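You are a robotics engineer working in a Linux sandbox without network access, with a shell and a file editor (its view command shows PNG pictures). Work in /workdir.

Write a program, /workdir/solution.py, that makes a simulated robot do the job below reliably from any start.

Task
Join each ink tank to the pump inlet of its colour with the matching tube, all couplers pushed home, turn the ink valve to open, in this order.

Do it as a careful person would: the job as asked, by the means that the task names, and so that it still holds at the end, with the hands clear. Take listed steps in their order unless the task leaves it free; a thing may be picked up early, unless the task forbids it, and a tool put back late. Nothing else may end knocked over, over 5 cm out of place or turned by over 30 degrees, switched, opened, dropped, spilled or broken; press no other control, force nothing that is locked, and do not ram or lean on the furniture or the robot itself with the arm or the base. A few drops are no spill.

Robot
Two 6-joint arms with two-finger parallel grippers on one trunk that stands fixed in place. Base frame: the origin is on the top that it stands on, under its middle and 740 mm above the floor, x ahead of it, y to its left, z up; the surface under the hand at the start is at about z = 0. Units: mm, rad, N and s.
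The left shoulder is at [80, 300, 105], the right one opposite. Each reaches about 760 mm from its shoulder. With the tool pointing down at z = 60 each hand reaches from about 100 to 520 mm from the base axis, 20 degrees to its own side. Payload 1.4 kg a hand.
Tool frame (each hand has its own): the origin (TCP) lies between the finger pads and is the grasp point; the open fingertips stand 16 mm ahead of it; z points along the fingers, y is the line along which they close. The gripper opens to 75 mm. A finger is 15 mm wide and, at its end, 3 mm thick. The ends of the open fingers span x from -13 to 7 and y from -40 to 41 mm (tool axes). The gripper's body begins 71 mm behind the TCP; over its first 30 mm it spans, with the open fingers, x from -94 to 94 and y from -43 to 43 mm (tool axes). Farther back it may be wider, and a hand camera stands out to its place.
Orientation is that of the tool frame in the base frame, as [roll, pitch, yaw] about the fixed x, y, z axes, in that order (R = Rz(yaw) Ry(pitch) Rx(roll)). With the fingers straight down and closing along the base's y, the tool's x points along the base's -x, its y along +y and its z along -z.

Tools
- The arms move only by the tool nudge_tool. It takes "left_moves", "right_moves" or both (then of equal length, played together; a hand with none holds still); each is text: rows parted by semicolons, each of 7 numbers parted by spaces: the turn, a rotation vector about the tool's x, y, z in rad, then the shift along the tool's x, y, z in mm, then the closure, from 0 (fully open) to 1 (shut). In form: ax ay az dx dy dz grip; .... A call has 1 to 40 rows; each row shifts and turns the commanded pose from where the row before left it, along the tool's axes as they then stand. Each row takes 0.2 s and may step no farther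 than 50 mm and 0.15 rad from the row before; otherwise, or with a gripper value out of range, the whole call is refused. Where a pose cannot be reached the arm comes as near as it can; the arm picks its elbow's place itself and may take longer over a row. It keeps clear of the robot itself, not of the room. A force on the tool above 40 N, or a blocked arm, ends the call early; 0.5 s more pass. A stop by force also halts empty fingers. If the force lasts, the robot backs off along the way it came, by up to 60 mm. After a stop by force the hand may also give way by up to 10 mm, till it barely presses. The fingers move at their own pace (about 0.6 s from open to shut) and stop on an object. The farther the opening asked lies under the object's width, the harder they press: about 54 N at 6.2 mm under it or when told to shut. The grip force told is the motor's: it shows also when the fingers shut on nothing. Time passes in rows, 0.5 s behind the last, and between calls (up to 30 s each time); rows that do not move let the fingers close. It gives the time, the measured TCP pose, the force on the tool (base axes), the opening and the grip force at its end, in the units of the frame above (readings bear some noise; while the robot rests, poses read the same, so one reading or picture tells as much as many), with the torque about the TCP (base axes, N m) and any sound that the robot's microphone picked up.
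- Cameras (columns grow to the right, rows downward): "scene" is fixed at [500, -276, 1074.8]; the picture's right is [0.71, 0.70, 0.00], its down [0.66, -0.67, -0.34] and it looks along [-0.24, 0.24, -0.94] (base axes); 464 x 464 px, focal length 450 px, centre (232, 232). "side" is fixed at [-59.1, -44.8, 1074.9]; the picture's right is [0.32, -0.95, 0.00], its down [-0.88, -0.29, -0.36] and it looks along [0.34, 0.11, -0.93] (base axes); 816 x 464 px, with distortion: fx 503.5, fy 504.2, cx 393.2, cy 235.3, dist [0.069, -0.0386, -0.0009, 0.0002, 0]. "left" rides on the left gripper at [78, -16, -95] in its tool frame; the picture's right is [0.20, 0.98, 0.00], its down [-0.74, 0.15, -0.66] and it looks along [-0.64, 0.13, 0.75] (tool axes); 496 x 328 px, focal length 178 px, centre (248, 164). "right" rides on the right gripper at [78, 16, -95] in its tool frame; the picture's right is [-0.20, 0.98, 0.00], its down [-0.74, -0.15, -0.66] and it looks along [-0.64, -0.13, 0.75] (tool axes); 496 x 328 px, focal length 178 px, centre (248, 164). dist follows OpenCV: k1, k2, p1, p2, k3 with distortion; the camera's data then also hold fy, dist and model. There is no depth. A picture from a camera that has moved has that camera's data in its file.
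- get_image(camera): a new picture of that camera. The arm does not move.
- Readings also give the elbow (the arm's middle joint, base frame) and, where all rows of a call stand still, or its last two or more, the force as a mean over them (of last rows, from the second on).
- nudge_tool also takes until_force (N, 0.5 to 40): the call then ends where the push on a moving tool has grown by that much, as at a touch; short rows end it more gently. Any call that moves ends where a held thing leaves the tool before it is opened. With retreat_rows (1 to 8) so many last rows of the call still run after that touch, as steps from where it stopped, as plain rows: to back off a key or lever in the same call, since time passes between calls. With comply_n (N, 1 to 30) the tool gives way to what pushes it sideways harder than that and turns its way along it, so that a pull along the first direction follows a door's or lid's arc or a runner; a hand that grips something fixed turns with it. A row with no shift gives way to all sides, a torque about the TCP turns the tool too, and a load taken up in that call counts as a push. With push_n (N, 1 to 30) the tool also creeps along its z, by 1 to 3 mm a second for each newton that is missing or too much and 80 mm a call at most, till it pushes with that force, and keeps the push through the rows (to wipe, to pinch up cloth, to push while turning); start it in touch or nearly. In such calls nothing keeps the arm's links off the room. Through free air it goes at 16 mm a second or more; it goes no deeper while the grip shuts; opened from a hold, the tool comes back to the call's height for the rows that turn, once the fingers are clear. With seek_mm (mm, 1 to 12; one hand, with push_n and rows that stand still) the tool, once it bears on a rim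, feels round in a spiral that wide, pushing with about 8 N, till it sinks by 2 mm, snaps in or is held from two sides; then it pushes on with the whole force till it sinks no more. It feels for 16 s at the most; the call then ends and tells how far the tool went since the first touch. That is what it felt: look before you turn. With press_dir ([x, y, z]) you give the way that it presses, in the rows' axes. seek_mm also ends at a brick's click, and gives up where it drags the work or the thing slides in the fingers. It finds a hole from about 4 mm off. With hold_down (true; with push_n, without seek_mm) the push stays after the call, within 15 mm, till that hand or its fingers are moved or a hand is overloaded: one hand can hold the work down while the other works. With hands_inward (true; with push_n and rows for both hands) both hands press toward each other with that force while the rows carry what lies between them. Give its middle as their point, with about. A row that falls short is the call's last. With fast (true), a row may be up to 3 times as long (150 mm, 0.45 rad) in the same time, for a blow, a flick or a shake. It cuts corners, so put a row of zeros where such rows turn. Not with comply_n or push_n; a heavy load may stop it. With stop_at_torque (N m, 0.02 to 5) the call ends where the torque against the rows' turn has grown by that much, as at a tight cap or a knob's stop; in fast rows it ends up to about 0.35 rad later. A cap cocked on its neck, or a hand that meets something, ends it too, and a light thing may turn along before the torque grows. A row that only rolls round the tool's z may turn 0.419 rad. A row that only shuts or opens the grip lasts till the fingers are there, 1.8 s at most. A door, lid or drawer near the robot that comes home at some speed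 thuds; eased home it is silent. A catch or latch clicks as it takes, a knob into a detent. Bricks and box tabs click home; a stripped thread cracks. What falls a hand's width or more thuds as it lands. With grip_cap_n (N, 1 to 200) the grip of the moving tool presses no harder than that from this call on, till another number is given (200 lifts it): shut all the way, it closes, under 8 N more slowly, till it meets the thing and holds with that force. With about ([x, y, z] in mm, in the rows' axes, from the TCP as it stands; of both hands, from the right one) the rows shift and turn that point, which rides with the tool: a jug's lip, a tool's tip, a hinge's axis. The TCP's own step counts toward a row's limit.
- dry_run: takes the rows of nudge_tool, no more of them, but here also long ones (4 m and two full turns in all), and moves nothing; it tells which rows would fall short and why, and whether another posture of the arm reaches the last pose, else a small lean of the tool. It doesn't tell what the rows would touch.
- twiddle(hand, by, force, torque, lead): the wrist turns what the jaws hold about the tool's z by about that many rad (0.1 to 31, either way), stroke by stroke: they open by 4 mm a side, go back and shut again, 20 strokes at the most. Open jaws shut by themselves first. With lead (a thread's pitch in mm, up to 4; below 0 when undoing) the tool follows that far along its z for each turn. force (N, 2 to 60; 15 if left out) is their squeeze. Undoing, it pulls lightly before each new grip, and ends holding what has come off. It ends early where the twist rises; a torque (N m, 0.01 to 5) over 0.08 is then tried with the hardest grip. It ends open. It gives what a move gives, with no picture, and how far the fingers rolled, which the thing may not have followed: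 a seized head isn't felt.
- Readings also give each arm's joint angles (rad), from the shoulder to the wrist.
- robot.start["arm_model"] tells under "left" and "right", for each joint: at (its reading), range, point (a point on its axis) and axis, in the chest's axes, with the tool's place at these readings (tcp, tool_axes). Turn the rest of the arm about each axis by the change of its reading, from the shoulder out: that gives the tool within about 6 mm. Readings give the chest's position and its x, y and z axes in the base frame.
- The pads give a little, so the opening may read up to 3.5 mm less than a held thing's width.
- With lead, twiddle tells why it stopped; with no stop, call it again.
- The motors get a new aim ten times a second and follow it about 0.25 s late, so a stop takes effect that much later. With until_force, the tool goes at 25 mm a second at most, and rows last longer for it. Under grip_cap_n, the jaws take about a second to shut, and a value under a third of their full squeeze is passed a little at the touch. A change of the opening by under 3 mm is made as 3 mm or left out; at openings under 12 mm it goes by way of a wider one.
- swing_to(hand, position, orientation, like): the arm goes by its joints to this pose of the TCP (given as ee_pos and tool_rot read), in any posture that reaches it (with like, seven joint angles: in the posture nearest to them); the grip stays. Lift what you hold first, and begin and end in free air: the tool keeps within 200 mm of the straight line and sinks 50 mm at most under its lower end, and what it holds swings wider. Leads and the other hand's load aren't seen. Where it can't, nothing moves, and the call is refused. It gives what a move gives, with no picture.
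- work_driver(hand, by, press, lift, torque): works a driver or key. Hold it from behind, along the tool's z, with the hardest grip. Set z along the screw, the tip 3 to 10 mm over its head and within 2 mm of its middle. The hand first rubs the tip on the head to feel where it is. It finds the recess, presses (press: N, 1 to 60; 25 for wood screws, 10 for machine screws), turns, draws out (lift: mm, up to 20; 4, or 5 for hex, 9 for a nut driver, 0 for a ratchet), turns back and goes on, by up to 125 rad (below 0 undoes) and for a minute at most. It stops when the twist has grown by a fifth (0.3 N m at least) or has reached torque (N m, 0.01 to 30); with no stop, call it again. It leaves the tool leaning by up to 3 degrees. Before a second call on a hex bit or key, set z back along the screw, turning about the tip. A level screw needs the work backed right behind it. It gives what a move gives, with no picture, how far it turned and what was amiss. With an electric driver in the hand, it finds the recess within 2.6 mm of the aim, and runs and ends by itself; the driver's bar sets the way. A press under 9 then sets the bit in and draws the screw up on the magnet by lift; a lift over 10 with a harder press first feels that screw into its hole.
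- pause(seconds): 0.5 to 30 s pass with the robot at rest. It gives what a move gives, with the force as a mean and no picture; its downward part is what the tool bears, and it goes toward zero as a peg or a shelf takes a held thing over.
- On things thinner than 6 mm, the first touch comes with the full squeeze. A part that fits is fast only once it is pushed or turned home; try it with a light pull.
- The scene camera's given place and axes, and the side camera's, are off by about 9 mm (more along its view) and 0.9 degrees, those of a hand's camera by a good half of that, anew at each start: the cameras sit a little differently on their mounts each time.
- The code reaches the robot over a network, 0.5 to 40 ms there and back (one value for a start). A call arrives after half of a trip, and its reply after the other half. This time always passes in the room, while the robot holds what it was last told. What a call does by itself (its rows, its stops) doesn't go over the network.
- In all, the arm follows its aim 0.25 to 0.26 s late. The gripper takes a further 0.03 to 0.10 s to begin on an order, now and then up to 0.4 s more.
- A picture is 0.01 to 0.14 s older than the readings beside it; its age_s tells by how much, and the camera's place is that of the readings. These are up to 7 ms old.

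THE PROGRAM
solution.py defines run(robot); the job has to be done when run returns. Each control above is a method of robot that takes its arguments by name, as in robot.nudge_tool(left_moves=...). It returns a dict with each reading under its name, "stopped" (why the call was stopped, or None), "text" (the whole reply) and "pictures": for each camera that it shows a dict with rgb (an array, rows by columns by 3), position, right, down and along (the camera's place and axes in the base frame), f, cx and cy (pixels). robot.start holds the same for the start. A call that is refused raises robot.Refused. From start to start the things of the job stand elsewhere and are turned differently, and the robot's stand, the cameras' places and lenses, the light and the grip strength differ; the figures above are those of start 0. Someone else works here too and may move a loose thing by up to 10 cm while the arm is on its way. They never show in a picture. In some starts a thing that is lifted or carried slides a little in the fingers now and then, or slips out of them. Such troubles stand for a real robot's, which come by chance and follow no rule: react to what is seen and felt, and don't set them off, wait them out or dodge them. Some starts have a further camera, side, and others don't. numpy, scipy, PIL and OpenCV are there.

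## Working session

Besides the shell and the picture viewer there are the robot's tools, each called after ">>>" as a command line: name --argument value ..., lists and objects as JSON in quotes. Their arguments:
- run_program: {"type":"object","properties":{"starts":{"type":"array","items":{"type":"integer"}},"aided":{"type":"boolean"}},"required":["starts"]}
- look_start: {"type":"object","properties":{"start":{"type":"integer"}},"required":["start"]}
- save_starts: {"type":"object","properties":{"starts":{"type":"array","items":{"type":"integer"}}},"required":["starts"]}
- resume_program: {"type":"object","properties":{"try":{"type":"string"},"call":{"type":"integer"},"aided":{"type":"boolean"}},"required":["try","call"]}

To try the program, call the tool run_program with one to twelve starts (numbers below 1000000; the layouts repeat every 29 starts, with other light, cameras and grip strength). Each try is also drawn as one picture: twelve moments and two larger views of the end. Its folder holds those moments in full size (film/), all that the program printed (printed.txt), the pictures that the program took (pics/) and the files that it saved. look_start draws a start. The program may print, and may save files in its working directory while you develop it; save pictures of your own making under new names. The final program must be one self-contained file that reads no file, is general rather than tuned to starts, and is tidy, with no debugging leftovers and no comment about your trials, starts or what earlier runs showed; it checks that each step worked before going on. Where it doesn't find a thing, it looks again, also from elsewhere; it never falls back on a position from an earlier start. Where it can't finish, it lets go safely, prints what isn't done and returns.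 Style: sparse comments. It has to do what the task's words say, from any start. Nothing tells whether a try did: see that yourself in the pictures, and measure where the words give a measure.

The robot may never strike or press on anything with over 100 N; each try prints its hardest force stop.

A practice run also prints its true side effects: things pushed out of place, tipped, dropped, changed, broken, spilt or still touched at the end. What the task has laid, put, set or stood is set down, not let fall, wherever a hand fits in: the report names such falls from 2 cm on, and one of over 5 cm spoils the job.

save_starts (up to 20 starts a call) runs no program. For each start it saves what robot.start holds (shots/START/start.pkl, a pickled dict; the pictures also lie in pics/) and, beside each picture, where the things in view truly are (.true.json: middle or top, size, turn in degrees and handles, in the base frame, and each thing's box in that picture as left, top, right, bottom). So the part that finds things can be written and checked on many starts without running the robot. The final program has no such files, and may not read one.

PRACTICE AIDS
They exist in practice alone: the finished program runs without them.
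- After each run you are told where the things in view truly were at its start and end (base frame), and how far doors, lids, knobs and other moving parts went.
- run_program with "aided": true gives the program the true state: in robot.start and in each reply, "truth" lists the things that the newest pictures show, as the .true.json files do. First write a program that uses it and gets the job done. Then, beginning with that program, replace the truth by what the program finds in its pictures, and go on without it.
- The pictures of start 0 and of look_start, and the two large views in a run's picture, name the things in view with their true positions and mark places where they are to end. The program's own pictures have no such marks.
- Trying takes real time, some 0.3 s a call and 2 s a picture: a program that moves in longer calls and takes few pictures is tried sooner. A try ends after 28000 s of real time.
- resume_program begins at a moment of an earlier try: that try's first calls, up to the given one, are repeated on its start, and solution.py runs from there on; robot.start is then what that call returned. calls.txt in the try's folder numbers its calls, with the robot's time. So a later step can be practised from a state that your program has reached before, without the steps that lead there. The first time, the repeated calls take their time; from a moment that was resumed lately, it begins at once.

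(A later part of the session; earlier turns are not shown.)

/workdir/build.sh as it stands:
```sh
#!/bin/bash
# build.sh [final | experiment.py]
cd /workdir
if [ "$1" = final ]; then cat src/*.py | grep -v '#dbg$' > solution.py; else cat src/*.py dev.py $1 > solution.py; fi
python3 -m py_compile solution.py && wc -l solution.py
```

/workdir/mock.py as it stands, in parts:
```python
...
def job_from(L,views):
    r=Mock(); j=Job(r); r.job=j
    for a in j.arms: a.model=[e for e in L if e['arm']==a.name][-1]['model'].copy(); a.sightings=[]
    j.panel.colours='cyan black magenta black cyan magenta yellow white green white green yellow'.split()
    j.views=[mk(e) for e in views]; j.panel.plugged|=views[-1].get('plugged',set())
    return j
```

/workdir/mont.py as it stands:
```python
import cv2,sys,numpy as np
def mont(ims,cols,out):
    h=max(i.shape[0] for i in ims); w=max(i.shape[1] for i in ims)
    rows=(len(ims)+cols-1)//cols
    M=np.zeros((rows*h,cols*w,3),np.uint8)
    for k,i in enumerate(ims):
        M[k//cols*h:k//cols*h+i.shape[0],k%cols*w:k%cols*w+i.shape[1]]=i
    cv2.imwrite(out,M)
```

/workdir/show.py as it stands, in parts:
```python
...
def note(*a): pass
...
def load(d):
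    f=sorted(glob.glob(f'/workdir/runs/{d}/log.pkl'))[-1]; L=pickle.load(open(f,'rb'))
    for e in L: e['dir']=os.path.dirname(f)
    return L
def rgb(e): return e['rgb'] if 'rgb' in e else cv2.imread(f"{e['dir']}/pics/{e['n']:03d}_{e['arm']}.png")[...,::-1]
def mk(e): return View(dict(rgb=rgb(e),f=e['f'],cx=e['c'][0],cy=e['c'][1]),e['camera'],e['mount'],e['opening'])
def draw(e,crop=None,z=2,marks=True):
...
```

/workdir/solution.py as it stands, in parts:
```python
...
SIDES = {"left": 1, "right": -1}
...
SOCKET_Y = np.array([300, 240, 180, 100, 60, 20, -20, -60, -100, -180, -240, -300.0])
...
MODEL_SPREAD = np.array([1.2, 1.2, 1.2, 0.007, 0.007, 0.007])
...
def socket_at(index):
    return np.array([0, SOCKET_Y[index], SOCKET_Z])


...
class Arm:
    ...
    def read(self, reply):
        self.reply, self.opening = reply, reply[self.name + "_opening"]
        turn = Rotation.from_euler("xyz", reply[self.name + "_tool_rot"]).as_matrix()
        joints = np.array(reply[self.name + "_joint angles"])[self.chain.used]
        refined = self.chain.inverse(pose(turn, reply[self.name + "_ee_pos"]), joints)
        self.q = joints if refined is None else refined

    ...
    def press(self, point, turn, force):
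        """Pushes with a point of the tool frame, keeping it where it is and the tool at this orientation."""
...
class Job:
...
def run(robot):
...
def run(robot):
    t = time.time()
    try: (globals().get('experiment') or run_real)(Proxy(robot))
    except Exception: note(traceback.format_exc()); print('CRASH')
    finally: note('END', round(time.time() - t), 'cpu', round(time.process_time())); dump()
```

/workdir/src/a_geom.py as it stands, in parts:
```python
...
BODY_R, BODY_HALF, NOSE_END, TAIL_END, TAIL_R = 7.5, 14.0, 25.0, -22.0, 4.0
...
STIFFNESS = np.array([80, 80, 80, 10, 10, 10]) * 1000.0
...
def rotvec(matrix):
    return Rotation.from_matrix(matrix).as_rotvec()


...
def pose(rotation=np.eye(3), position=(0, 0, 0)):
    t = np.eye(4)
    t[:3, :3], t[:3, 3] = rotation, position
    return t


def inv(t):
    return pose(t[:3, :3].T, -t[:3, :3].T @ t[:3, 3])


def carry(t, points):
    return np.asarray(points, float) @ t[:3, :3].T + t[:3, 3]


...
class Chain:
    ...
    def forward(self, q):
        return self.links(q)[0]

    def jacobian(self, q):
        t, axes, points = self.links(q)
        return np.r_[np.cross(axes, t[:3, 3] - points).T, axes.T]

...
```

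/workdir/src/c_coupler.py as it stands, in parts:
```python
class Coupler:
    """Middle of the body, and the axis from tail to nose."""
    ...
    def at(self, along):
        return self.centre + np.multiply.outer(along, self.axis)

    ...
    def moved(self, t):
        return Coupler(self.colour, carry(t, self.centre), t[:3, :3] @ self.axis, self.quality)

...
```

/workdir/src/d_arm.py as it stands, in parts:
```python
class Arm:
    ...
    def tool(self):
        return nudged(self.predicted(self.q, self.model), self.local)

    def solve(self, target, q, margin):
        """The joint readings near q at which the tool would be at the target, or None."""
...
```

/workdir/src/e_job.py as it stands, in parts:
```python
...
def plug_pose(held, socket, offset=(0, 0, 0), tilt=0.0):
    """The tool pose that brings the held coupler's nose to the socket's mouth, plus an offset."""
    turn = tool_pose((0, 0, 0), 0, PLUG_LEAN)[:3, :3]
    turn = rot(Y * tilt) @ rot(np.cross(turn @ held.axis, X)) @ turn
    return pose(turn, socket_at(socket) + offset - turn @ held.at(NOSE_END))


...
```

View /workdir/runs/019_start55/film.png

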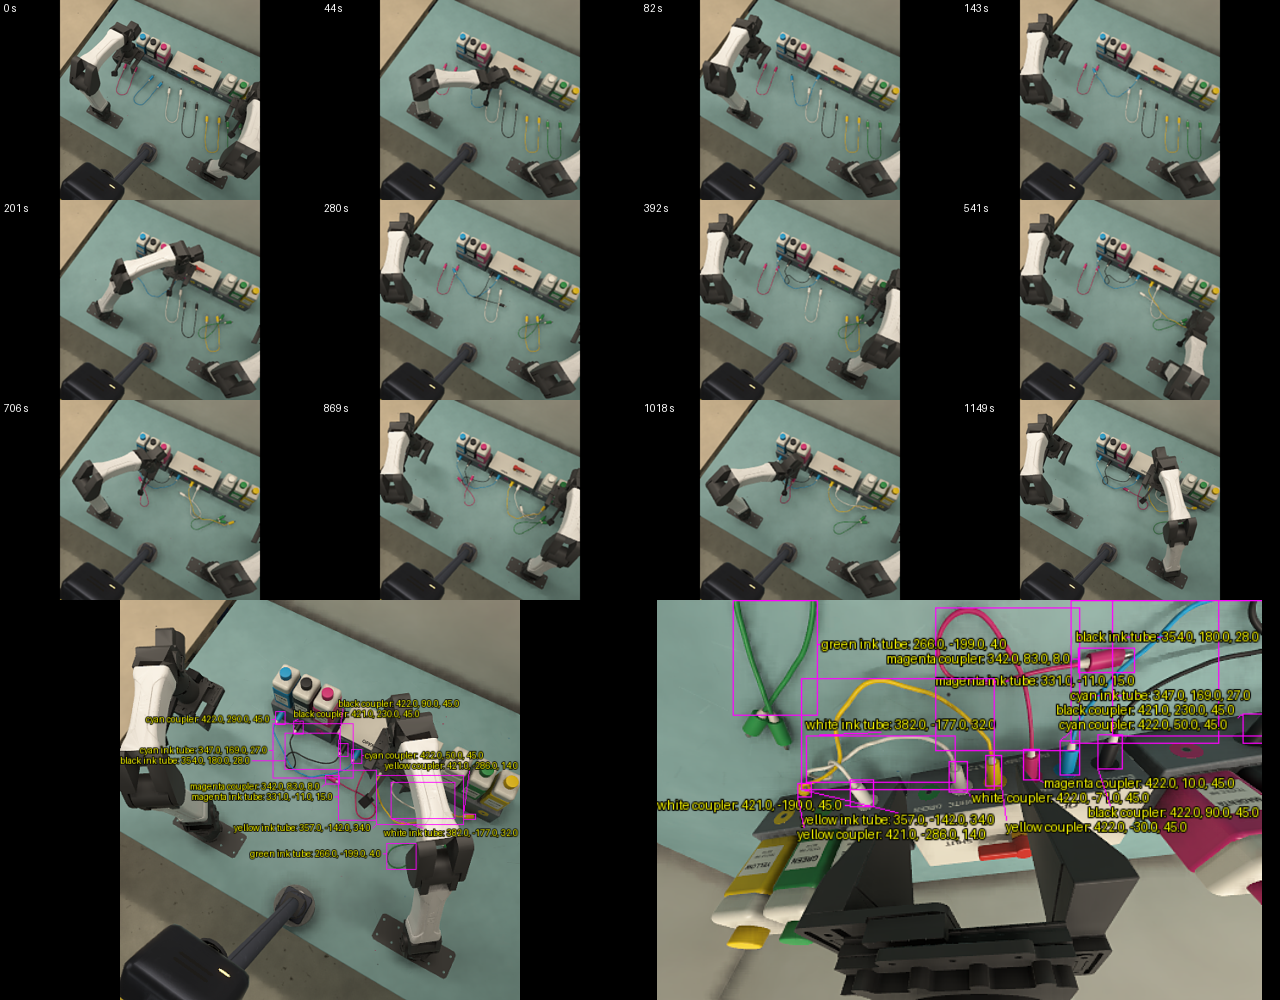

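```bash
cd /workdir; cat > e6.py <<'EOF'
from mock import *
L=load('019_start55'); j=job_from(L,L[:3])
np.set_printoptions(precision=2)
for n,F in ((56,16),(98,16),(139,16),(206,16),(247,16),(288,16),(328,16),(379,16),(421,16),(470,16),(512,16),(552,16),(651,16),(739,16),(780,16),(822,16)):
    e=[e for e in L if e['n']==n][0]; a=[a for a in j.arms if a.name==e['arm']][0]
    a.q,a.command,a.model,a.local=e['q'],e['command'],e['model'],e['local']
    m=[x for x in L if x['n']<n and x['marks']][-1]; held=Coupler(*m['marks'][0]).moved(inv(m['camera']@inv(m['mount'])))
    tip=held.at(NOSE_END); turn=plug_pose(held,0)[:3,:3]
    def wrench(c):
        w=np.linalg.solve(a.chain.jacobian(a.q).T,(c-a.q)*STIFFNESS); r=a.chain.forward(a.q)[:3,:3]@tip
        return np.r_[w[:3],(w[3:]-np.cross(r,w[:3]))/1000]
    q=a.solve(pose(turn,carry(a.tool,tip)-turn@tip),a.q,-.1); f=X*F
    c=q+a.chain.jacobian(q).T@np.r_[f,np.cross(a.chain.forward(q)[:3,:3]@tip,f)]/STIFFNESS
    true=e['camera']@inv(e['mount'])
    print(n,e['arm'],'now',wrench(a.command),'next',wrench(c),'ori read',np.degrees(rotvec(a.tool[:3,:3]@turn.T)),'seen',np.degrees(rotvec(true[:3,:3]@turn.T)))
EOF
python3 e6.py
```

```text
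56 left now [14.37 -3.87  3.27  0.88  1.44  0.71] next [23.77 -6.8   4.44  1.52  2.77  1.09] ori read [-0.26 -1.07  0.29] seen [-0.3  -0.7  -0.17]
98 left now [14.76 -1.81  4.56  0.38  1.68  0.27] next [27.57 -1.98  5.59  0.41  3.66  0.28] ori read [-0.54 -1.3   0.04] seen [-0.67 -0.64 -0.3 ]
139 right now [13.79  1.04  3.81 -0.25  1.32 -0.15] next [26.55  1.49  5.23 -0.38  3.38 -0.16] ori read [ 0.26 -1.2  -0.23] seen [ 0.18 -0.86  0.01]
206 right now [16.67  9.55  4.14 -2.24  2.1  -1.47] next [25.59 14.2   6.09 -3.32  3.48 -2.07] ori read [ 0.63 -0.97 -0.89] seen [ 0.73 -0.54 -0.03]
247 left now [ 8.83  1.9   1.51 -0.32 -0.26 -0.35] next [21.32  1.3   2.69 -0.16  1.7  -0.27] ori read [ 0.1  -0.69  0.61] seen [ 0.08 -0.24  0.34]
288 left now [14.86  0.43  4.28 -0.08  1.65 -0.06] next [24.98  0.12  4.75 -0.03  2.91 -0.01] ori read [ 0.08 -1.11  0.01] seen [-0.07 -0.75 -0.31]
328 right now [12.01  1.37  1.75 -0.37  0.5  -0.18] next [22.21  4.05  3.33 -1.01  2.08 -0.5 ] ori read [ 0.49 -0.85 -0.78] seen [ 0.5  -0.28 -0.2 ]
379 right now [14.4   2.62  2.52 -0.65  1.18 -0.34] next [22.89  4.85  3.73 -1.18  2.32 -0.59] ori read [ 0.18 -1.11 -0.78] seen [ 0.21 -0.6  -0.12]
421 right now [14.19 -0.59  2.7   0.13  1.11  0.07] next [25.01 -0.67  4.26  0.15  2.83  0.1 ] ori read [-0.22 -0.99  0.15] seen [-0.37 -0.38  0.25]
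470 right now [11.18  1.25  5.12 -0.19  1.24 -0.19] next [22.57 -0.73  4.93  0.07  2.46  0.18] ori read [ 0.04 -1.04 -0.12] seen [-0.04 -0.97  0.18]
512 right now [18.5  -0.53  5.53  0.05  2.67  0.14] next [30.41 -0.57  7.02  0.06  4.56  0.17] ori read [ 0.12 -1.64 -0.1 ] seen [ 0.22 -1.51 -0.06]
552 left now [10.57  1.34  1.38 -0.28  0.09 -0.17] next [21.35 -0.32  2.77  0.1   1.75  0.05] ori read [ 0.38 -0.79  0.19] seen [ 0.29 -0.31 -0.12]
651 right now [11.67  2.16  2.94 -0.46  0.73 -0.38] next [22.99  3.26  3.74 -0.71  2.32 -0.48] ori read [ 0.54 -0.83 -0.25] seen [ 0.51 -0.28  0.  ]
739 right now [12.54  1.11  2.76 -0.29  0.81 -0.15] next [23.16  1.93  3.66 -0.5   2.3  -0.21] ori read [ 0.4  -0.89 -0.53] seen [ 0.41 -0.4  -0.13]
780 left now [15.64 -1.7   4.01  0.41  1.77  0.27] next [26.35 -3.36  5.29  0.78  3.38  0.48] ori read [-0.21 -1.32  0.5 ] seen [-0.21 -0.91  0.4 ]
822 left now [11.46 -0.71  1.92  0.21  0.54  0.2 ] next [19.25 -2.    2.31  0.47  1.25  0.32] ori read [-0.25 -0.85  0.68] seen [-0.31 -0.91  0.15]
```

```bash
cd /workdir; cat > mkres.py <<'EOF'
"""mkres.py RUN N exp.py : builds solution.py that restores the state at picture call N, then runs exp(job, held)"""
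from show import *
import base64,subprocess
L=load(sys.argv[1]); N=int(sys.argv[2]); ST=pickle.load(open(sorted(glob.glob('shots/*/start.pkl'))[0],'rb'))
import json
start={k:v for k,v in ST.items() if k not in('pictures','truth')}
start['pictures']={n:{k:v for k,v in ST['pictures'][n].items() if k!='rgb'} for n in SIDES}
def plain(o):
    if isinstance(o,dict): return {k:plain(v) for k,v in o.items()}
    if isinstance(o,(list,tuple,set)): return [plain(v) for v in o]
    if isinstance(o,(np.ndarray,np.generic)): return o.tolist()
    return o
S=dict(start=start,arms={},N=N)
P=[e for e in L if e['n']<=N]
for n in SIDES:
    E=[e for e in P if e['arm']==n]; e=E[-1]; T=[x for x in E if x['tracked'] and not(x['opening']<20 and x['camera'][0,3]>-160)]
    S['arms'][n]=dict(model=e['model'],local=e['local'],mount=e['mount'],command=e['command'] if e is P[-1] else None,s=[(x['q'],x['camera']) for x in T[:8]+T[8:][-12:]])
S['plugged']=P[-1]['plugged']; S['arm']=P[-1]['arm']
M=[x for x in P if x['marks']]
if M: m=M[-1]; h=Coupler(*m['marks'][0]).moved(inv(m['camera']@inv(m['mount']))); S['held']=(h.colour,h.centre,h.axis)
code=f'''
import json
STATE=json.loads({json.dumps(plain(S))!r})
def experiment(robot):
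    reply=robot.start; robot.start=STATE['start']; job=Job(robot); CALLS[0]=STATE['N']
    job.panel.colours='cyan black magenta black cyan magenta yellow white green white green yellow'.split(); job.panel.plugged|=set(STATE['plugged'])
    for a in job.arms:
        s=STATE['arms'][a.name]; a.model,a.local,a.mount=(np.array(s[k]) for k in('model','local','mount'))
        a.sightings=[(np.array(q),np.array(c),np.diag(1/MODEL_SPREAD/1.3)) for q,c in s['s']]
    reply=robot.pause(seconds=0.5)
    for a in job.arms:
        s=STATE['arms'][a.name]; a.read(reply); a.command=a.q.copy() if s['command'] is None else np.array(s['command']); a.parked=a.name!=STATE['arm']
        a.grip=1.0 if a.opening<16 else 1-a.opening/75
    h=STATE.get('held'); held=h and Coupler(h[0],h[1],np.array(h[2]))
    exp(job,[a for a in job.arms if a.name==STATE['arm']][0],held)
'''
open('res.py','w').write(code+open(sys.argv[3]).read()); subprocess.run(['./build.sh','res.py'])
EOF
cat > x1.py <<'EOF'
def exp(job,arm,held):
    np.set_printoptions(precision=2)
    socket=int(np.argmin(abs(SOCKET_Y-arm.tool[1,3]))); tip=held.at(NOSE_END); turn=plug_pose(held,socket)[:3,:3]
    def wrench(c):
        w=np.linalg.solve(arm.chain.jacobian(arm.q).T,(c-arm.q)*STIFFNESS); r=arm.chain.forward(arm.q)[:3,:3]@tip
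        return np.r_[w[:3],(w[3:]-np.cross(r,w[:3]))/1000]
    for F in (12,15,18,20,22,24,26,28,30,32):
        arm.press(tip,arm.tool[:3,:3],X*F)
        note(F,carry(arm.tool,tip)-socket_at(socket),np.degrees(rotvec(arm.tool[:3,:3]@turn.T)),'W',wrench(arm.command),arm.reply[arm.name+'_wrist_force'],arm.reply[arm.name+'_ft_torque'],'snap' in arm.reply['text'])
        if 'snap' in arm.reply['text']: break
EOF
python3 mkres.py 019_start55 421 x1.py
```

```text
1360 solution.py
```

>>> resume_program --try "019_start55" --call 421

```text
start 55: the program ran to its end; ended at 544 s after 8 calls; force stops 2, the hardest at 40 N; side effects: ink yellow tube b is still touched; picture: runs/020_start55/film.png
truly, at the start (base frame, mm): magenta ink tube middle [261.0, 301.0, 3.0]; magenta coupler middle [354.0, 351.0, 8.0], turned -80.0 degrees; magenta coupler middle [365.0, 288.0, 8.0], turned -80.0 degrees; cyan ink tube middle [259.0, 174.0, 3.0]; cyan coupler middle [364.0, 185.0, 8.0], turned -101.0 degrees; cyan coupler middle [352.0, 122.0, 8.0], turned -101.0 degrees; white ink tube middle [260.0, -3.0, 3.0]; white coupler middle [343.0, 62.0, 8.0], turned -69.0 degrees; white coupler middle [366.0, 2.0, 8.0], turned -69.0 degrees; black ink tube middle [231.0, -114.0, 3.0]; black coupler middle [314.0, -49.0, 8.0], turned -69.0 degrees; black coupler middle [337.0, -108.0, 8.0], turned -69.0 degrees; yellow ink tube middle [220.0, -253.0, 3.0]; yellow coupler middle [301.0, -185.0, 8.0], turned -68.0 degrees; yellow coupler middle [325.0, -244.0, 8.0], turned -68.0 degrees; green ink tube middle [249.0, -364.0, 3.0]
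truly, at the end (base frame, mm): magenta ink tube middle [266.0, 298.0, 3.0]; magenta coupler middle [354.0, 351.0, 8.0], turned -80.0 degrees; magenta coupler middle [375.0, 282.0, 8.0], turned -82.0 degrees; cyan ink tube middle [347.0, 169.0, 28.0]; cyan coupler middle [422.0, 290.0, 45.0], turned -90.0 degrees; cyan coupler middle [422.0, 50.0, 45.0], turned -90.0 degrees; white ink tube middle [330.0, -96.0, 14.0]; white coupler middle [422.0, -70.0, 45.0], turned -90.0 degrees; white coupler middle [360.0, -10.0, 8.0], turned -6.0 degrees; black ink tube middle [356.0, 175.0, 33.0]; black coupler middle [421.0, 230.0, 45.0], turned -88.0 degrees; black coupler middle [422.0, 90.0, 45.0], turned -90.0 degrees; yellow ink tube middle [351.0, -167.0, 35.0]; yellow coupler middle [422.0, -30.0, 45.0], turned -89.0 degrees; yellow coupler middle [405.0, -310.0, 39.0], turned -91.0 degrees; green ink tube middle [277.0, -195.0, 4.0]
CRASH
```

```bash
cd /workdir; cat $(ls -d runs/* | tail -1)/out.txt | cut -c1-220
```

```text
[423] 12 [7.53 1.25 1.77] [-0.22 -0.98  0.15] W [11.59 -0.45  0.07  0.08 -0.07  0.08] [-14.9, -2.3, 0.2] [0.32, -0.96, 0.09] False
[424] 15 [7.96 1.41 1.84] [-0.13 -1.16  0.23] W [15.55  0.31  0.57 -0.06  0.25 -0.05] [-19.4, -0.5, -2.5] [0.23, -1.37, 0.15] False
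[425] 18 [8.69 1.48 2.32] [-0.13 -1.33  0.17] W [17.81 -0.27  0.12  0.04  0.    0.05] [-25.9, -2.5, -0.7] [0.43, -2.24, 0.27] False
[426] 20 [9.44 1.59 2.94] [-0.17 -1.61  0.18] W [20.76 -0.25  0.45  0.05  0.27  0.04] [-25.7, -2.4, -2.8] [0.43, -2.08, 0.25] False
[427] 22 [9.97 1.69 3.41] [-0.08 -1.78  0.32] W [22.22  0.58  0.14 -0.1   0.09 -0.1 ] [-31.3, -0.5, -3.3] [0.08, -2.82, 0.03] False
[428] 24 [10.93  1.63  3.56] [ 0.01 -2.13  0.33] W [24.86  0.37  1.11 -0.07  0.43 -0.05] [-31.0, -0.7, -3.2] [0.07, -2.21, 0.02] False
[429]    STOP stopped in row 3 (right hand): the arm was blocked (hand on something outside); the commanded pose is now the measured one t: 543.6
left_ee_pos: [269.3, 432.6, 155.6]
left_tool_rot: [3.124, 0.224, -3.134]
left_wrist_force: [0.3, 0.7, 1.0]
left_ft_torque: [0.0, 0.0, -0.02]
left_opening: 75.0
left_finger_force: 0.1
left_joint angles: [-0.543, -0.127, 0.0, 1.808, 1.258, 1.471, -0.524]
left_elbow: [47.9, 293.1, 367.0]
right
[429] Traceback (most recent call last):
  File "solution.py", line 1333, in run
    try: (globals().get('experiment') or run_real)(Proxy(robot))
         ~~~~~~~~~~~~~~~~~~~~~~~~~~~~~~~~~~~~~~~~~^^^^^^^^^^^^^^
  File "solution.py", line 1350, in experiment
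    exp(job,[a for a in job.arms if a.name==STATE['arm']][0],held)
    ~~~^^^^^^^^^^^^^^^^^^^^^^^^^^^^^^^^^^^^^^^^^^^^^^^^^^^^^^^^^^^
  File "solution.py", line 1358, in exp
    arm.press(tip,arm.tool[:3,:3],X*F)
    ~~~~~~~~~^^^^^^^^^^^^^^^^^^^^^^^^^
  File "solution.py", line 922, in press
    self.play(list(np.linspace(self.command, loaded, 4)[1:]), free=False)
    ~~~~~~~~~^^^^^^^^^^^^^^^^^^^^^^^^^^^^^^^^^^^^^^^^^^^^^^^^^^^^^^^^^^^^
  File "solution.py", line 861, in play
    raise Stopped(f"the {self.name} arm was stopped: {self.reply['stopped'] or 'out of reach'}")
<run_path>.Stopped: the right arm was stopped: stopped in row 3 (right hand): the arm was blocked (hand on something outside); the commanded pose is now the measured one

[429] END 11 cpu 1
```

```bash
cd /workdir; cat > e7.py <<'EOF'
from mock import *
L=load('019_start55'); j=job_from(L,L[:3]); np.set_printoptions(precision=2)
e=[e for e in L if e['n']==421][0]; a=j.arms[1]; q=e['q']; J=a.chain.jacobian(q); r=a.chain.forward(q)[:3,:3]@np.array([-21,0,26.])
print(q)
for W,f,t in (([11.59,-0.45,0.07,0.08,-0.07,0.08],[-14.9,-2.3,0.2],[0.32,-0.96,0.09]),([15.55,0.31,0.57,-0.06,0.25,-0.05],[-19.4,-0.5,-2.5],[0.23,-1.37,0.15]),([17.81,-0.27,0.12,0.04,0.,0.05],[-25.9,-2.5,-0.7],[0.43,-2.24,0.27]),([20.76,-0.25,0.45,0.05,0.27,0.04],[-25.7,-2.4,-2.8],[0.43,-2.08,0.25]),([22.22,0.58,0.14,-0.1,0.09,-0.1],[-31.3,-0.5,-3.3],[0.08,-2.82,0.03]),([24.86,0.37,1.11,-0.07,0.43,-0.05],[-31.0,-0.7,-3.2],[0.07,-2.21,0.02])):
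    W=np.array(W); mine=J.T@np.r_[W[:3],W[3:]*1000+np.cross(r,W[:3])]/1000; read=-J.T@np.r_[f,np.array(t)*1000]/1000
    print(mine,read,read-mine)
EOF
python3 e7.py
```

```text
[-0.04 -0.12  2.34  0.19  1.54 -0.02]
[ 0.01 -0.66 -3.71 -2.54 -0.07 -0.02] [ 0.85  0.36 -3.52 -2.09 -0.11 -0.04] [ 0.84  1.02  0.19  0.45 -0.04 -0.03]
[ 0.21 -0.72 -4.81 -3.14 -0.03  0.01] [ 0.2  -0.32 -5.48 -2.97  0.15 -0.01] [-0.01  0.4  -0.66  0.16  0.18 -0.02]
[ 0.11 -0.92 -5.59 -3.8  -0.08 -0.02] [ 0.84  0.85 -5.93 -3.21  0.06  0.03] [ 0.73  1.77 -0.34  0.59  0.13  0.05]
[ 0.13 -0.91 -6.37 -4.2  -0.08 -0.  ] [ 0.82  0.01 -6.79 -3.6   0.05  0.01] [ 0.69  0.92 -0.42  0.6   0.13  0.01]
[ 0.32 -1.06 -6.88 -4.64 -0.05  0.02] [ 0.43  0.34 -7.95 -4.09 -0.04  0.01] [ 0.11  1.4  -1.08  0.56  0.   -0.01]
[ 0.32 -1.2  -7.74 -5.02 -0.07  0.  ] [ 0.51 -0.22 -8.43 -4.62 -0.11  0.01] [ 0.19  0.98 -0.69  0.4  -0.04  0.01]
```

```bash
cd /workdir; ls runs/020_start55/film; python3 - <<'EOF'
import cv2,glob
from mont import mont
f=sorted(glob.glob('runs/020_start55/film/*'))
a=cv2.imread(f[-2])[100:300,300:520]
b=cv2.imread('runs/019_start55/film/'+sorted(x.split('/')[-1] for x in glob.glob('runs/019_start55/film/*'))[3])[0:200,120:340]
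c=cv2.imread('runs/019_start55/pics/421_right.png')
d=cv2.imread('runs/019_start55/pics/000_side.png') 
mont([cv2.resize(a,None,fx=3.2,fy=3.2,interpolation=cv2.INTER_CUBIC),cv2.resize(b,None,fx=3.2,fy=3.2,interpolation=cv2.INTER_CUBIC),cv2.resize(c,None,fx=1.4,fy=1.4)]+([d[:,:704]] if d is not None else []),2,'v/a.png')
EOF
```

```text
00_0s.png
01_31s.png
02_55s.png
03_82s.png
04_111s.png
05_143s.png
06_190s.png
07_237s.png
08_296s.png
09_371s.png
10_460s.png
11_544s.png[ WARN:0@0.020] global loadsave.cpp:275 findDecoder imread_('runs/019_start55/pics/421_right.png'): can't open/read file: check file path/integrity
Traceback (most recent call last):
  File "<stdin>", line 8, in <module>
cv2.error: OpenCV(4.12.0) /io/opencv/modules/imgproc/src/resize.cpp:4208: error: (-215:Assertion failed) !ssize.empty() in function 'resize'
```

View /workdir/v/a.png

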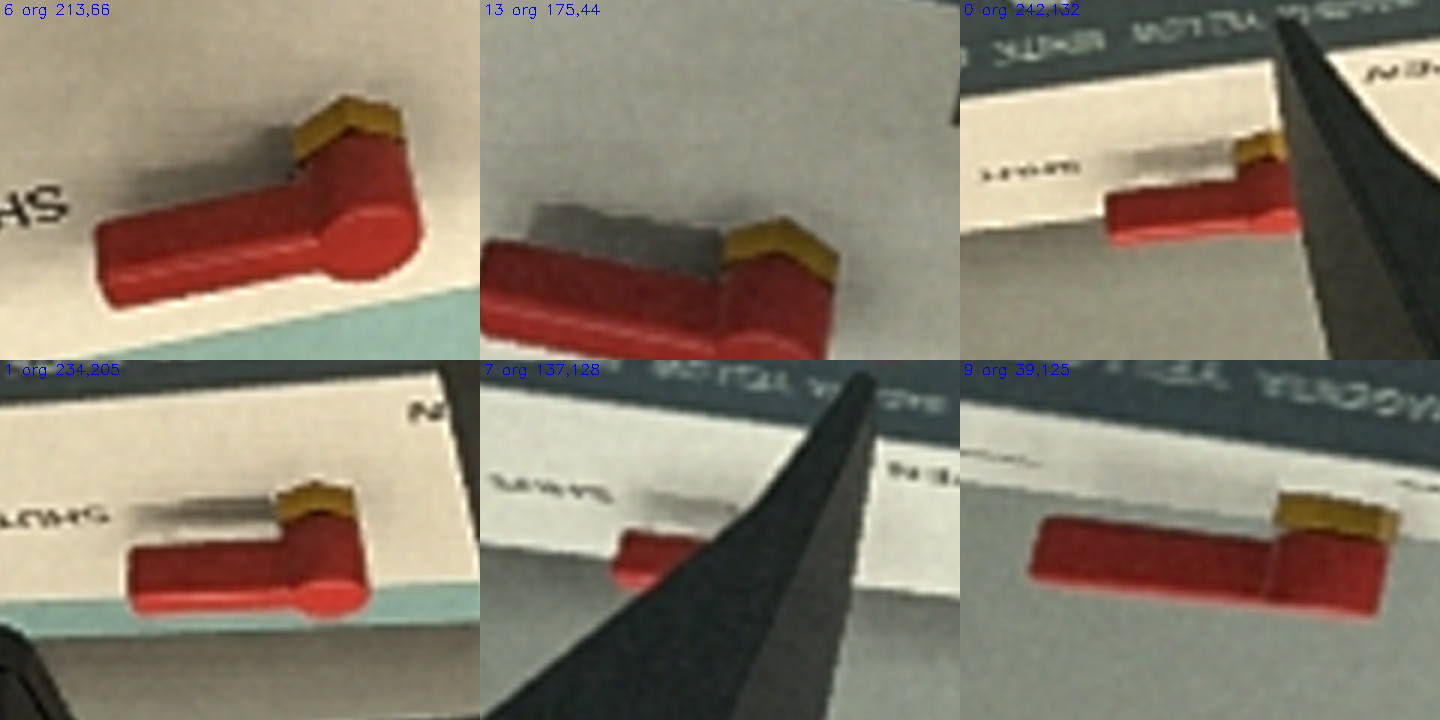

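```bash
cd /workdir; ls runs/019_start55/pics/*.png | sed 's/.*\///' | sed -n '1,30p;130,140p' | paste -sd' '; python3 - <<'EOF'
from show import *
L=load('019_start55'); print([e['n'] for e in L[:26]],len(L))
EOF
sed -n '24,28p;418,423p' runs/019_start55/calls.txt; wc -l runs/019_start55/calls.txt
```

```text
000_left.png 000_right.png 000_scene.png 000_side.png 002_right.png 004_right.png 006_right.png 009_right.png 011_right.png 013_right.png 017_left.png 019_left.png 021_left.png 024_left.png 026_left.png 028_left.png 032_left.png 034_left.png 040_left.png 043_left.png 049_left.png 057_left.png 065_left.png 071_left.png 076_left.png 078_left.png 080_left.png 083_left.png 086_right.png 089_right.png 439_left.png 441_left.png 443_left.png 445_left.png 450_right.png 452_right.png 457_right.png 459_right.png 464_right.png 474_right.png 476_right.png
[2, 4, 6, 8, 10, 12, 15, 17, 19, 21, 23, 25, 28, 30, 35, 37, 42, 49, 56, 61, 65, 67, 69, 71, 74, 76] 280
24 25.2 s nudge_tool
25 25.2 s get_image
26 30.9 s dry_run
27 33.0 s nudge_tool
28 33.1 s get_image
418 532.1 s nudge_tool
419 533.2 s nudge_tool
420 534.3 s nudge_tool
421 534.3 s get_image
422 535.5 s nudge_tool
423 536.6 s nudge_tool
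876 runs/019_start55/calls.txt
```

```bash
cd /workdir; python3 - <<'EOF'
s=open('show.py').read()
s=s.replace("    for e in L: e['dir']=os.path.dirname(f)\n","    P=sorted((p for p in glob.glob(os.path.dirname(f)+'/pics/*.png') if not os.path.basename(p).startswith('000')),key=lambda p:int(os.path.basename(p).split('_')[0]))\n    for e,p in zip(L,P[len(P)-len(L):]): e['file']=p\n")
s=s.replace('''cv2.imread(f"{e['dir']}/pics/{e['n']:03d}_{e['arm']}.png")''',"cv2.imread(e['file'])")
open('show.py','w').write(s)
EOF
python3 - <<'EOF'
from show import *
f=sorted(glob.glob('runs/020_start55/film/*'))
a=cv2.imread(f[-1])[100:300,300:520]
b=cv2.imread(f[-4])[0:200,120:340]
L=load('019_start55'); c=draw([e for e in L if e['n']==421][0],None,1)
d=cv2.imread('runs/019_start55/pics/000_side.png') 
mont([cv2.resize(a,None,fx=2.4,fy=2.4,interpolation=cv2.INTER_CUBIC),cv2.resize(cv2.imread(f[-2])[100:300,300:520],None,fx=2.4,fy=2.4,interpolation=cv2.INTER_CUBIC),cv2.resize(c,None,fx=1.4,fy=1.4),d[:,100:800]],2,'v/a.png')
EOF
```

```text
(no output)
```

View /workdir/v/a.png

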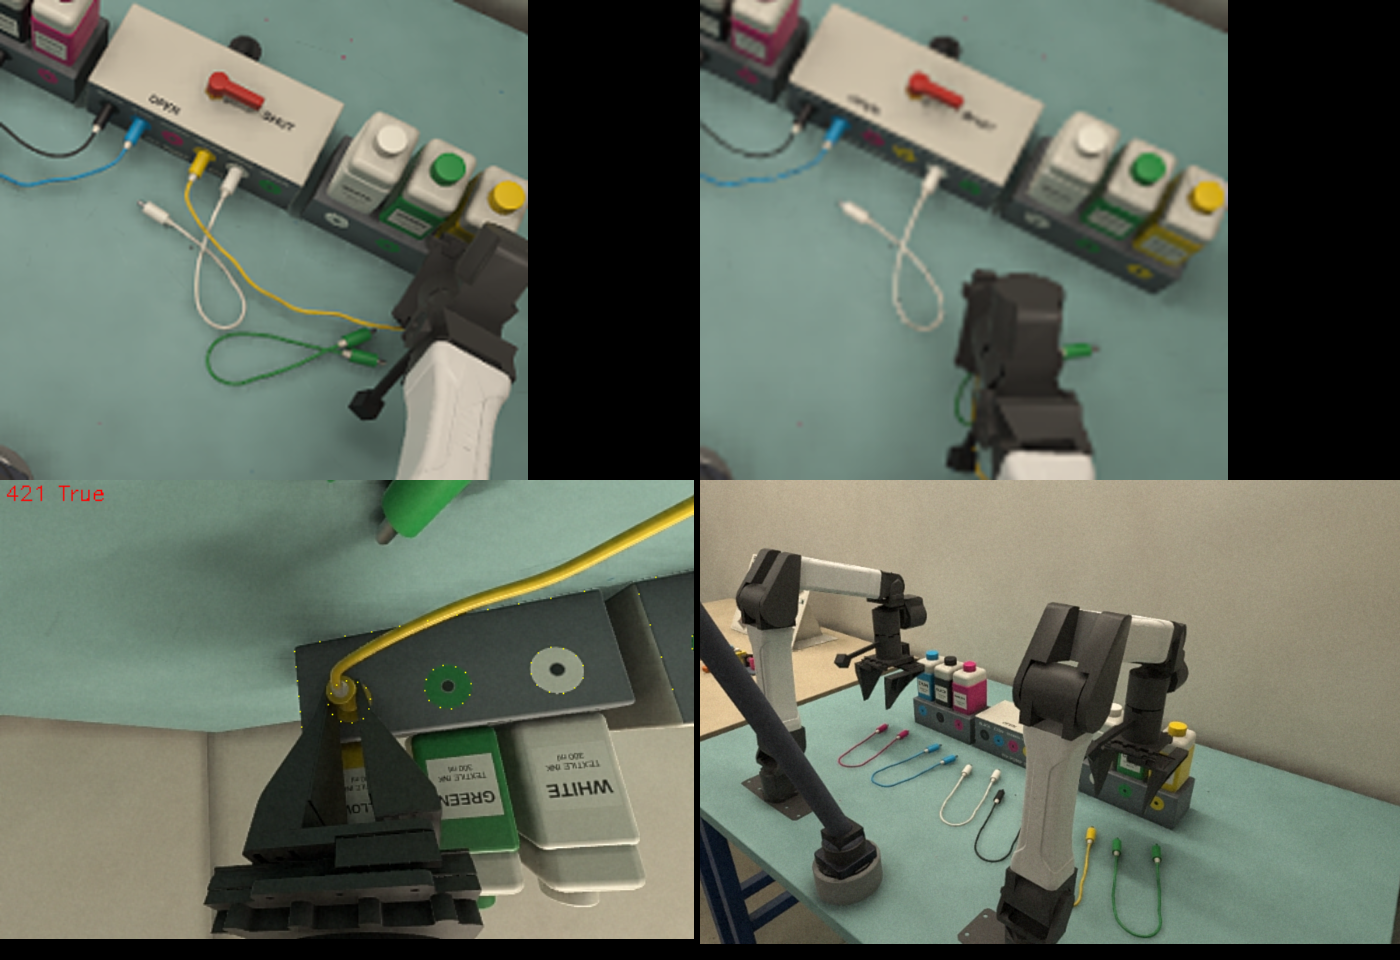

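```bash
cd /workdir; grep "^\[" runs/019_start55/out.txt | grep "push\|touch\|STOP" | awk -F'[][]' '($2>465&&$2<473)||($2>507&&$2<514)||($2>646&&$2<654)||($2>734&&$2<744)||($2>242&&$2<251)||($2>817&&$2<826)' | cut -c1-130; grep -A6 "^\[472\]    STOP\|^\[513\]    STOP" runs/019_start55/out.txt | head -0; python3 - <<'EOF'
import re
t=[float(l.split()[1]) for l in open('runs/019_start55/calls.txt')]
print([ (i+1,round(t[i]-t[i-1],1)) for i in range(286,356)])
EOF
```

```text
[243]    touch [0. 0.] [-0.1  0.1 -1.4]
[244]     push 4 [3.4 0.  0.9] [-2.1, 0.2, -1.4] False
[245]     push 8 [6.2 0.4 1.3] [-6.7, 2.0, -2.2] False
[246]     push 12 [10.1  0.9  2. ] [-11.9, -0.1, -0.3] False
[248]     push 16 [15.   1.2  2.6] [-22.5, 1.0, -7.0] True
[249]     push 12 [14.4  1.3  1.7] [-23.8, 0.7, -5.6] False
[250]     push 0 [11.6  0.6 -0.5] [-8.0, -0.6, -1.4] False
[466]    touch [-1.4  0.2] [ 0.2 -0.1 -3. ]
[467]     push 4 [ 3.1 -0.4  0.3] [-1.9, 0.2, -1.3] False
[468]     push 8 [5.6 0.1 1. ] [-5.4, 0.5, -3.8] False
[469]     push 12 [ 8.6 -0.9  1.8] [-8.6, 1.2, -3.3] False
[471]     push 16 [10.2 -0.3  2.5] [-13.1, 0.2, -3.0] False
[472]    STOP stopped in row 3 (right hand): the arm was blocked; the commanded pose is now the measured one t: 606.2
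[508]    touch [0. 0.] [-0.   0.8 -2.3]
[509]     push 4 [3.3 1.  0.3] [-3.4, 0.5, -1.4] False
[510]     push 8 [4.6 1.1 1.2] [-6.3, -0.1, -2.4] False
[511]     push 12 [7.9 1.4 2.1] [-9.1, -0.5, -4.6] False
[513]    STOP stopped in row 3 (right hand): the arm was blocked; the commanded pose is now the measured one t: 661.8
[647]    touch [0. 0.] [ 0.2 -0.3 -0.6]
[648]     push 4 [ 1.2 -0.4  0.6] [-2.1, 0.8, -0.2] False
[649]     push 8 [ 2.9 -0.9  1.5] [-5.1, 0.3, -2.9] False
[650]     push 12 [ 6.5 -1.2  2. ] [-9.8, -1.1, -3.5] False
[652]     push 16 [ 8.6 -1.4  2.4] [-16.0, -1.3, -2.5] False
[653]    STOP stopped in row 3 (right hand): the arm was blocked; the commanded pose is now the measured one t: 856.3
[735]    touch [0. 0.] [ 0.6  0.2 -0.2]
[736]     push 4 [ 2.2 -0.2  0.7] [-2.4, 0.1, -0.8] False
[737]     push 8 [ 4.1 -0.6  1.3] [-6.7, -0.2, -2.7] False
[738]     push 12 [ 7.3 -1.1  1.8] [-9.2, -1.5, -3.1] False
[740]     push 16 [ 9.8 -1.1  2.4] [-15.2, -1.0, -0.7] False
[741]     push 19 [13.8 -1.3  2.9] [-20.4, -1.3, -4.8] True
[742]     push 12 [12.3 -1.1  1.4] [-21.1, -2.0, -5.8] False
[743]     push 0 [ 9.4  1.4 -0.3] [-3.3, -2.0, 0.3] False
[818]    touch [0. 0.] [ 1.2  0.  -1. ]
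[819]     push 4 [ 2.6  0.5 -0.1] [-3.3, -0.2, -0.2] False
[820]     push 8 [4.8 1.5 0.8] [-5.6, -0.9, -2.4] False
[821]     push 12 [8.5 2.4 1.2] [-10.3, -1.0, -1.6] False
[823]     push 16 [10.7  3.2  1.5] [-16.0, -0.1, -1.1] False
[824]     push 19 [15.5  3.6  1.7] [-18.1, 1.0, -1.5] True
[825]     push 12 [14.   2.4  0.8] [-12.5, -0.5, -0.6] False
[(287, 1.1), (288, 0.0), (289, 1.2), (290, 1.1), (291, 1.1), (292, 0.1), (293, 0.9), (294, 1.8), (295, 3.1), (296, 0.0), (297, 2.3), (298, 0.0), (299, 2.3), (300, 0.0), (301, 2.3), (302, 0.1), (303, 2.1), (304, 1.7), (305, 0.0), (306, 2.3), (307, 0.0), (308, 2.3), (309, 0.0), (310, 2.3), (311, 0.0), (312, 2.2), (313, 3.0), (314, 0.0), (315, 1.1), (316, 0.0), (317, 1.4), (318, 0.9), (319, 1.3), (320, 2.8), (321, 0.0), (322, 3.0), (323, 0.0), (324, 2.3), (325, 1.1), (326, 1.1), (327, 1.2), (328, 0.0), (329, 1.1), (330, 1.2), (331, 1.1), (332, 1.1), (333, 0.0), (334, 1.0), (335, 1.7), (336, 2.8), (337, 0.0), (338, 2.3), (339, 0.0), (340, 2.3), (341, 0.1), (342, 2.3), (343, 0.0), (344, 1.9), (345, 1.9), (346, 0.1), (347, 2.3), (348, 0.0), (349, 2.3), (350, 0.0), (351, 2.3), (352, 0.0), (353, 3.0), (354, 0.0), (355, 0.0), (356, 3.8)]
```

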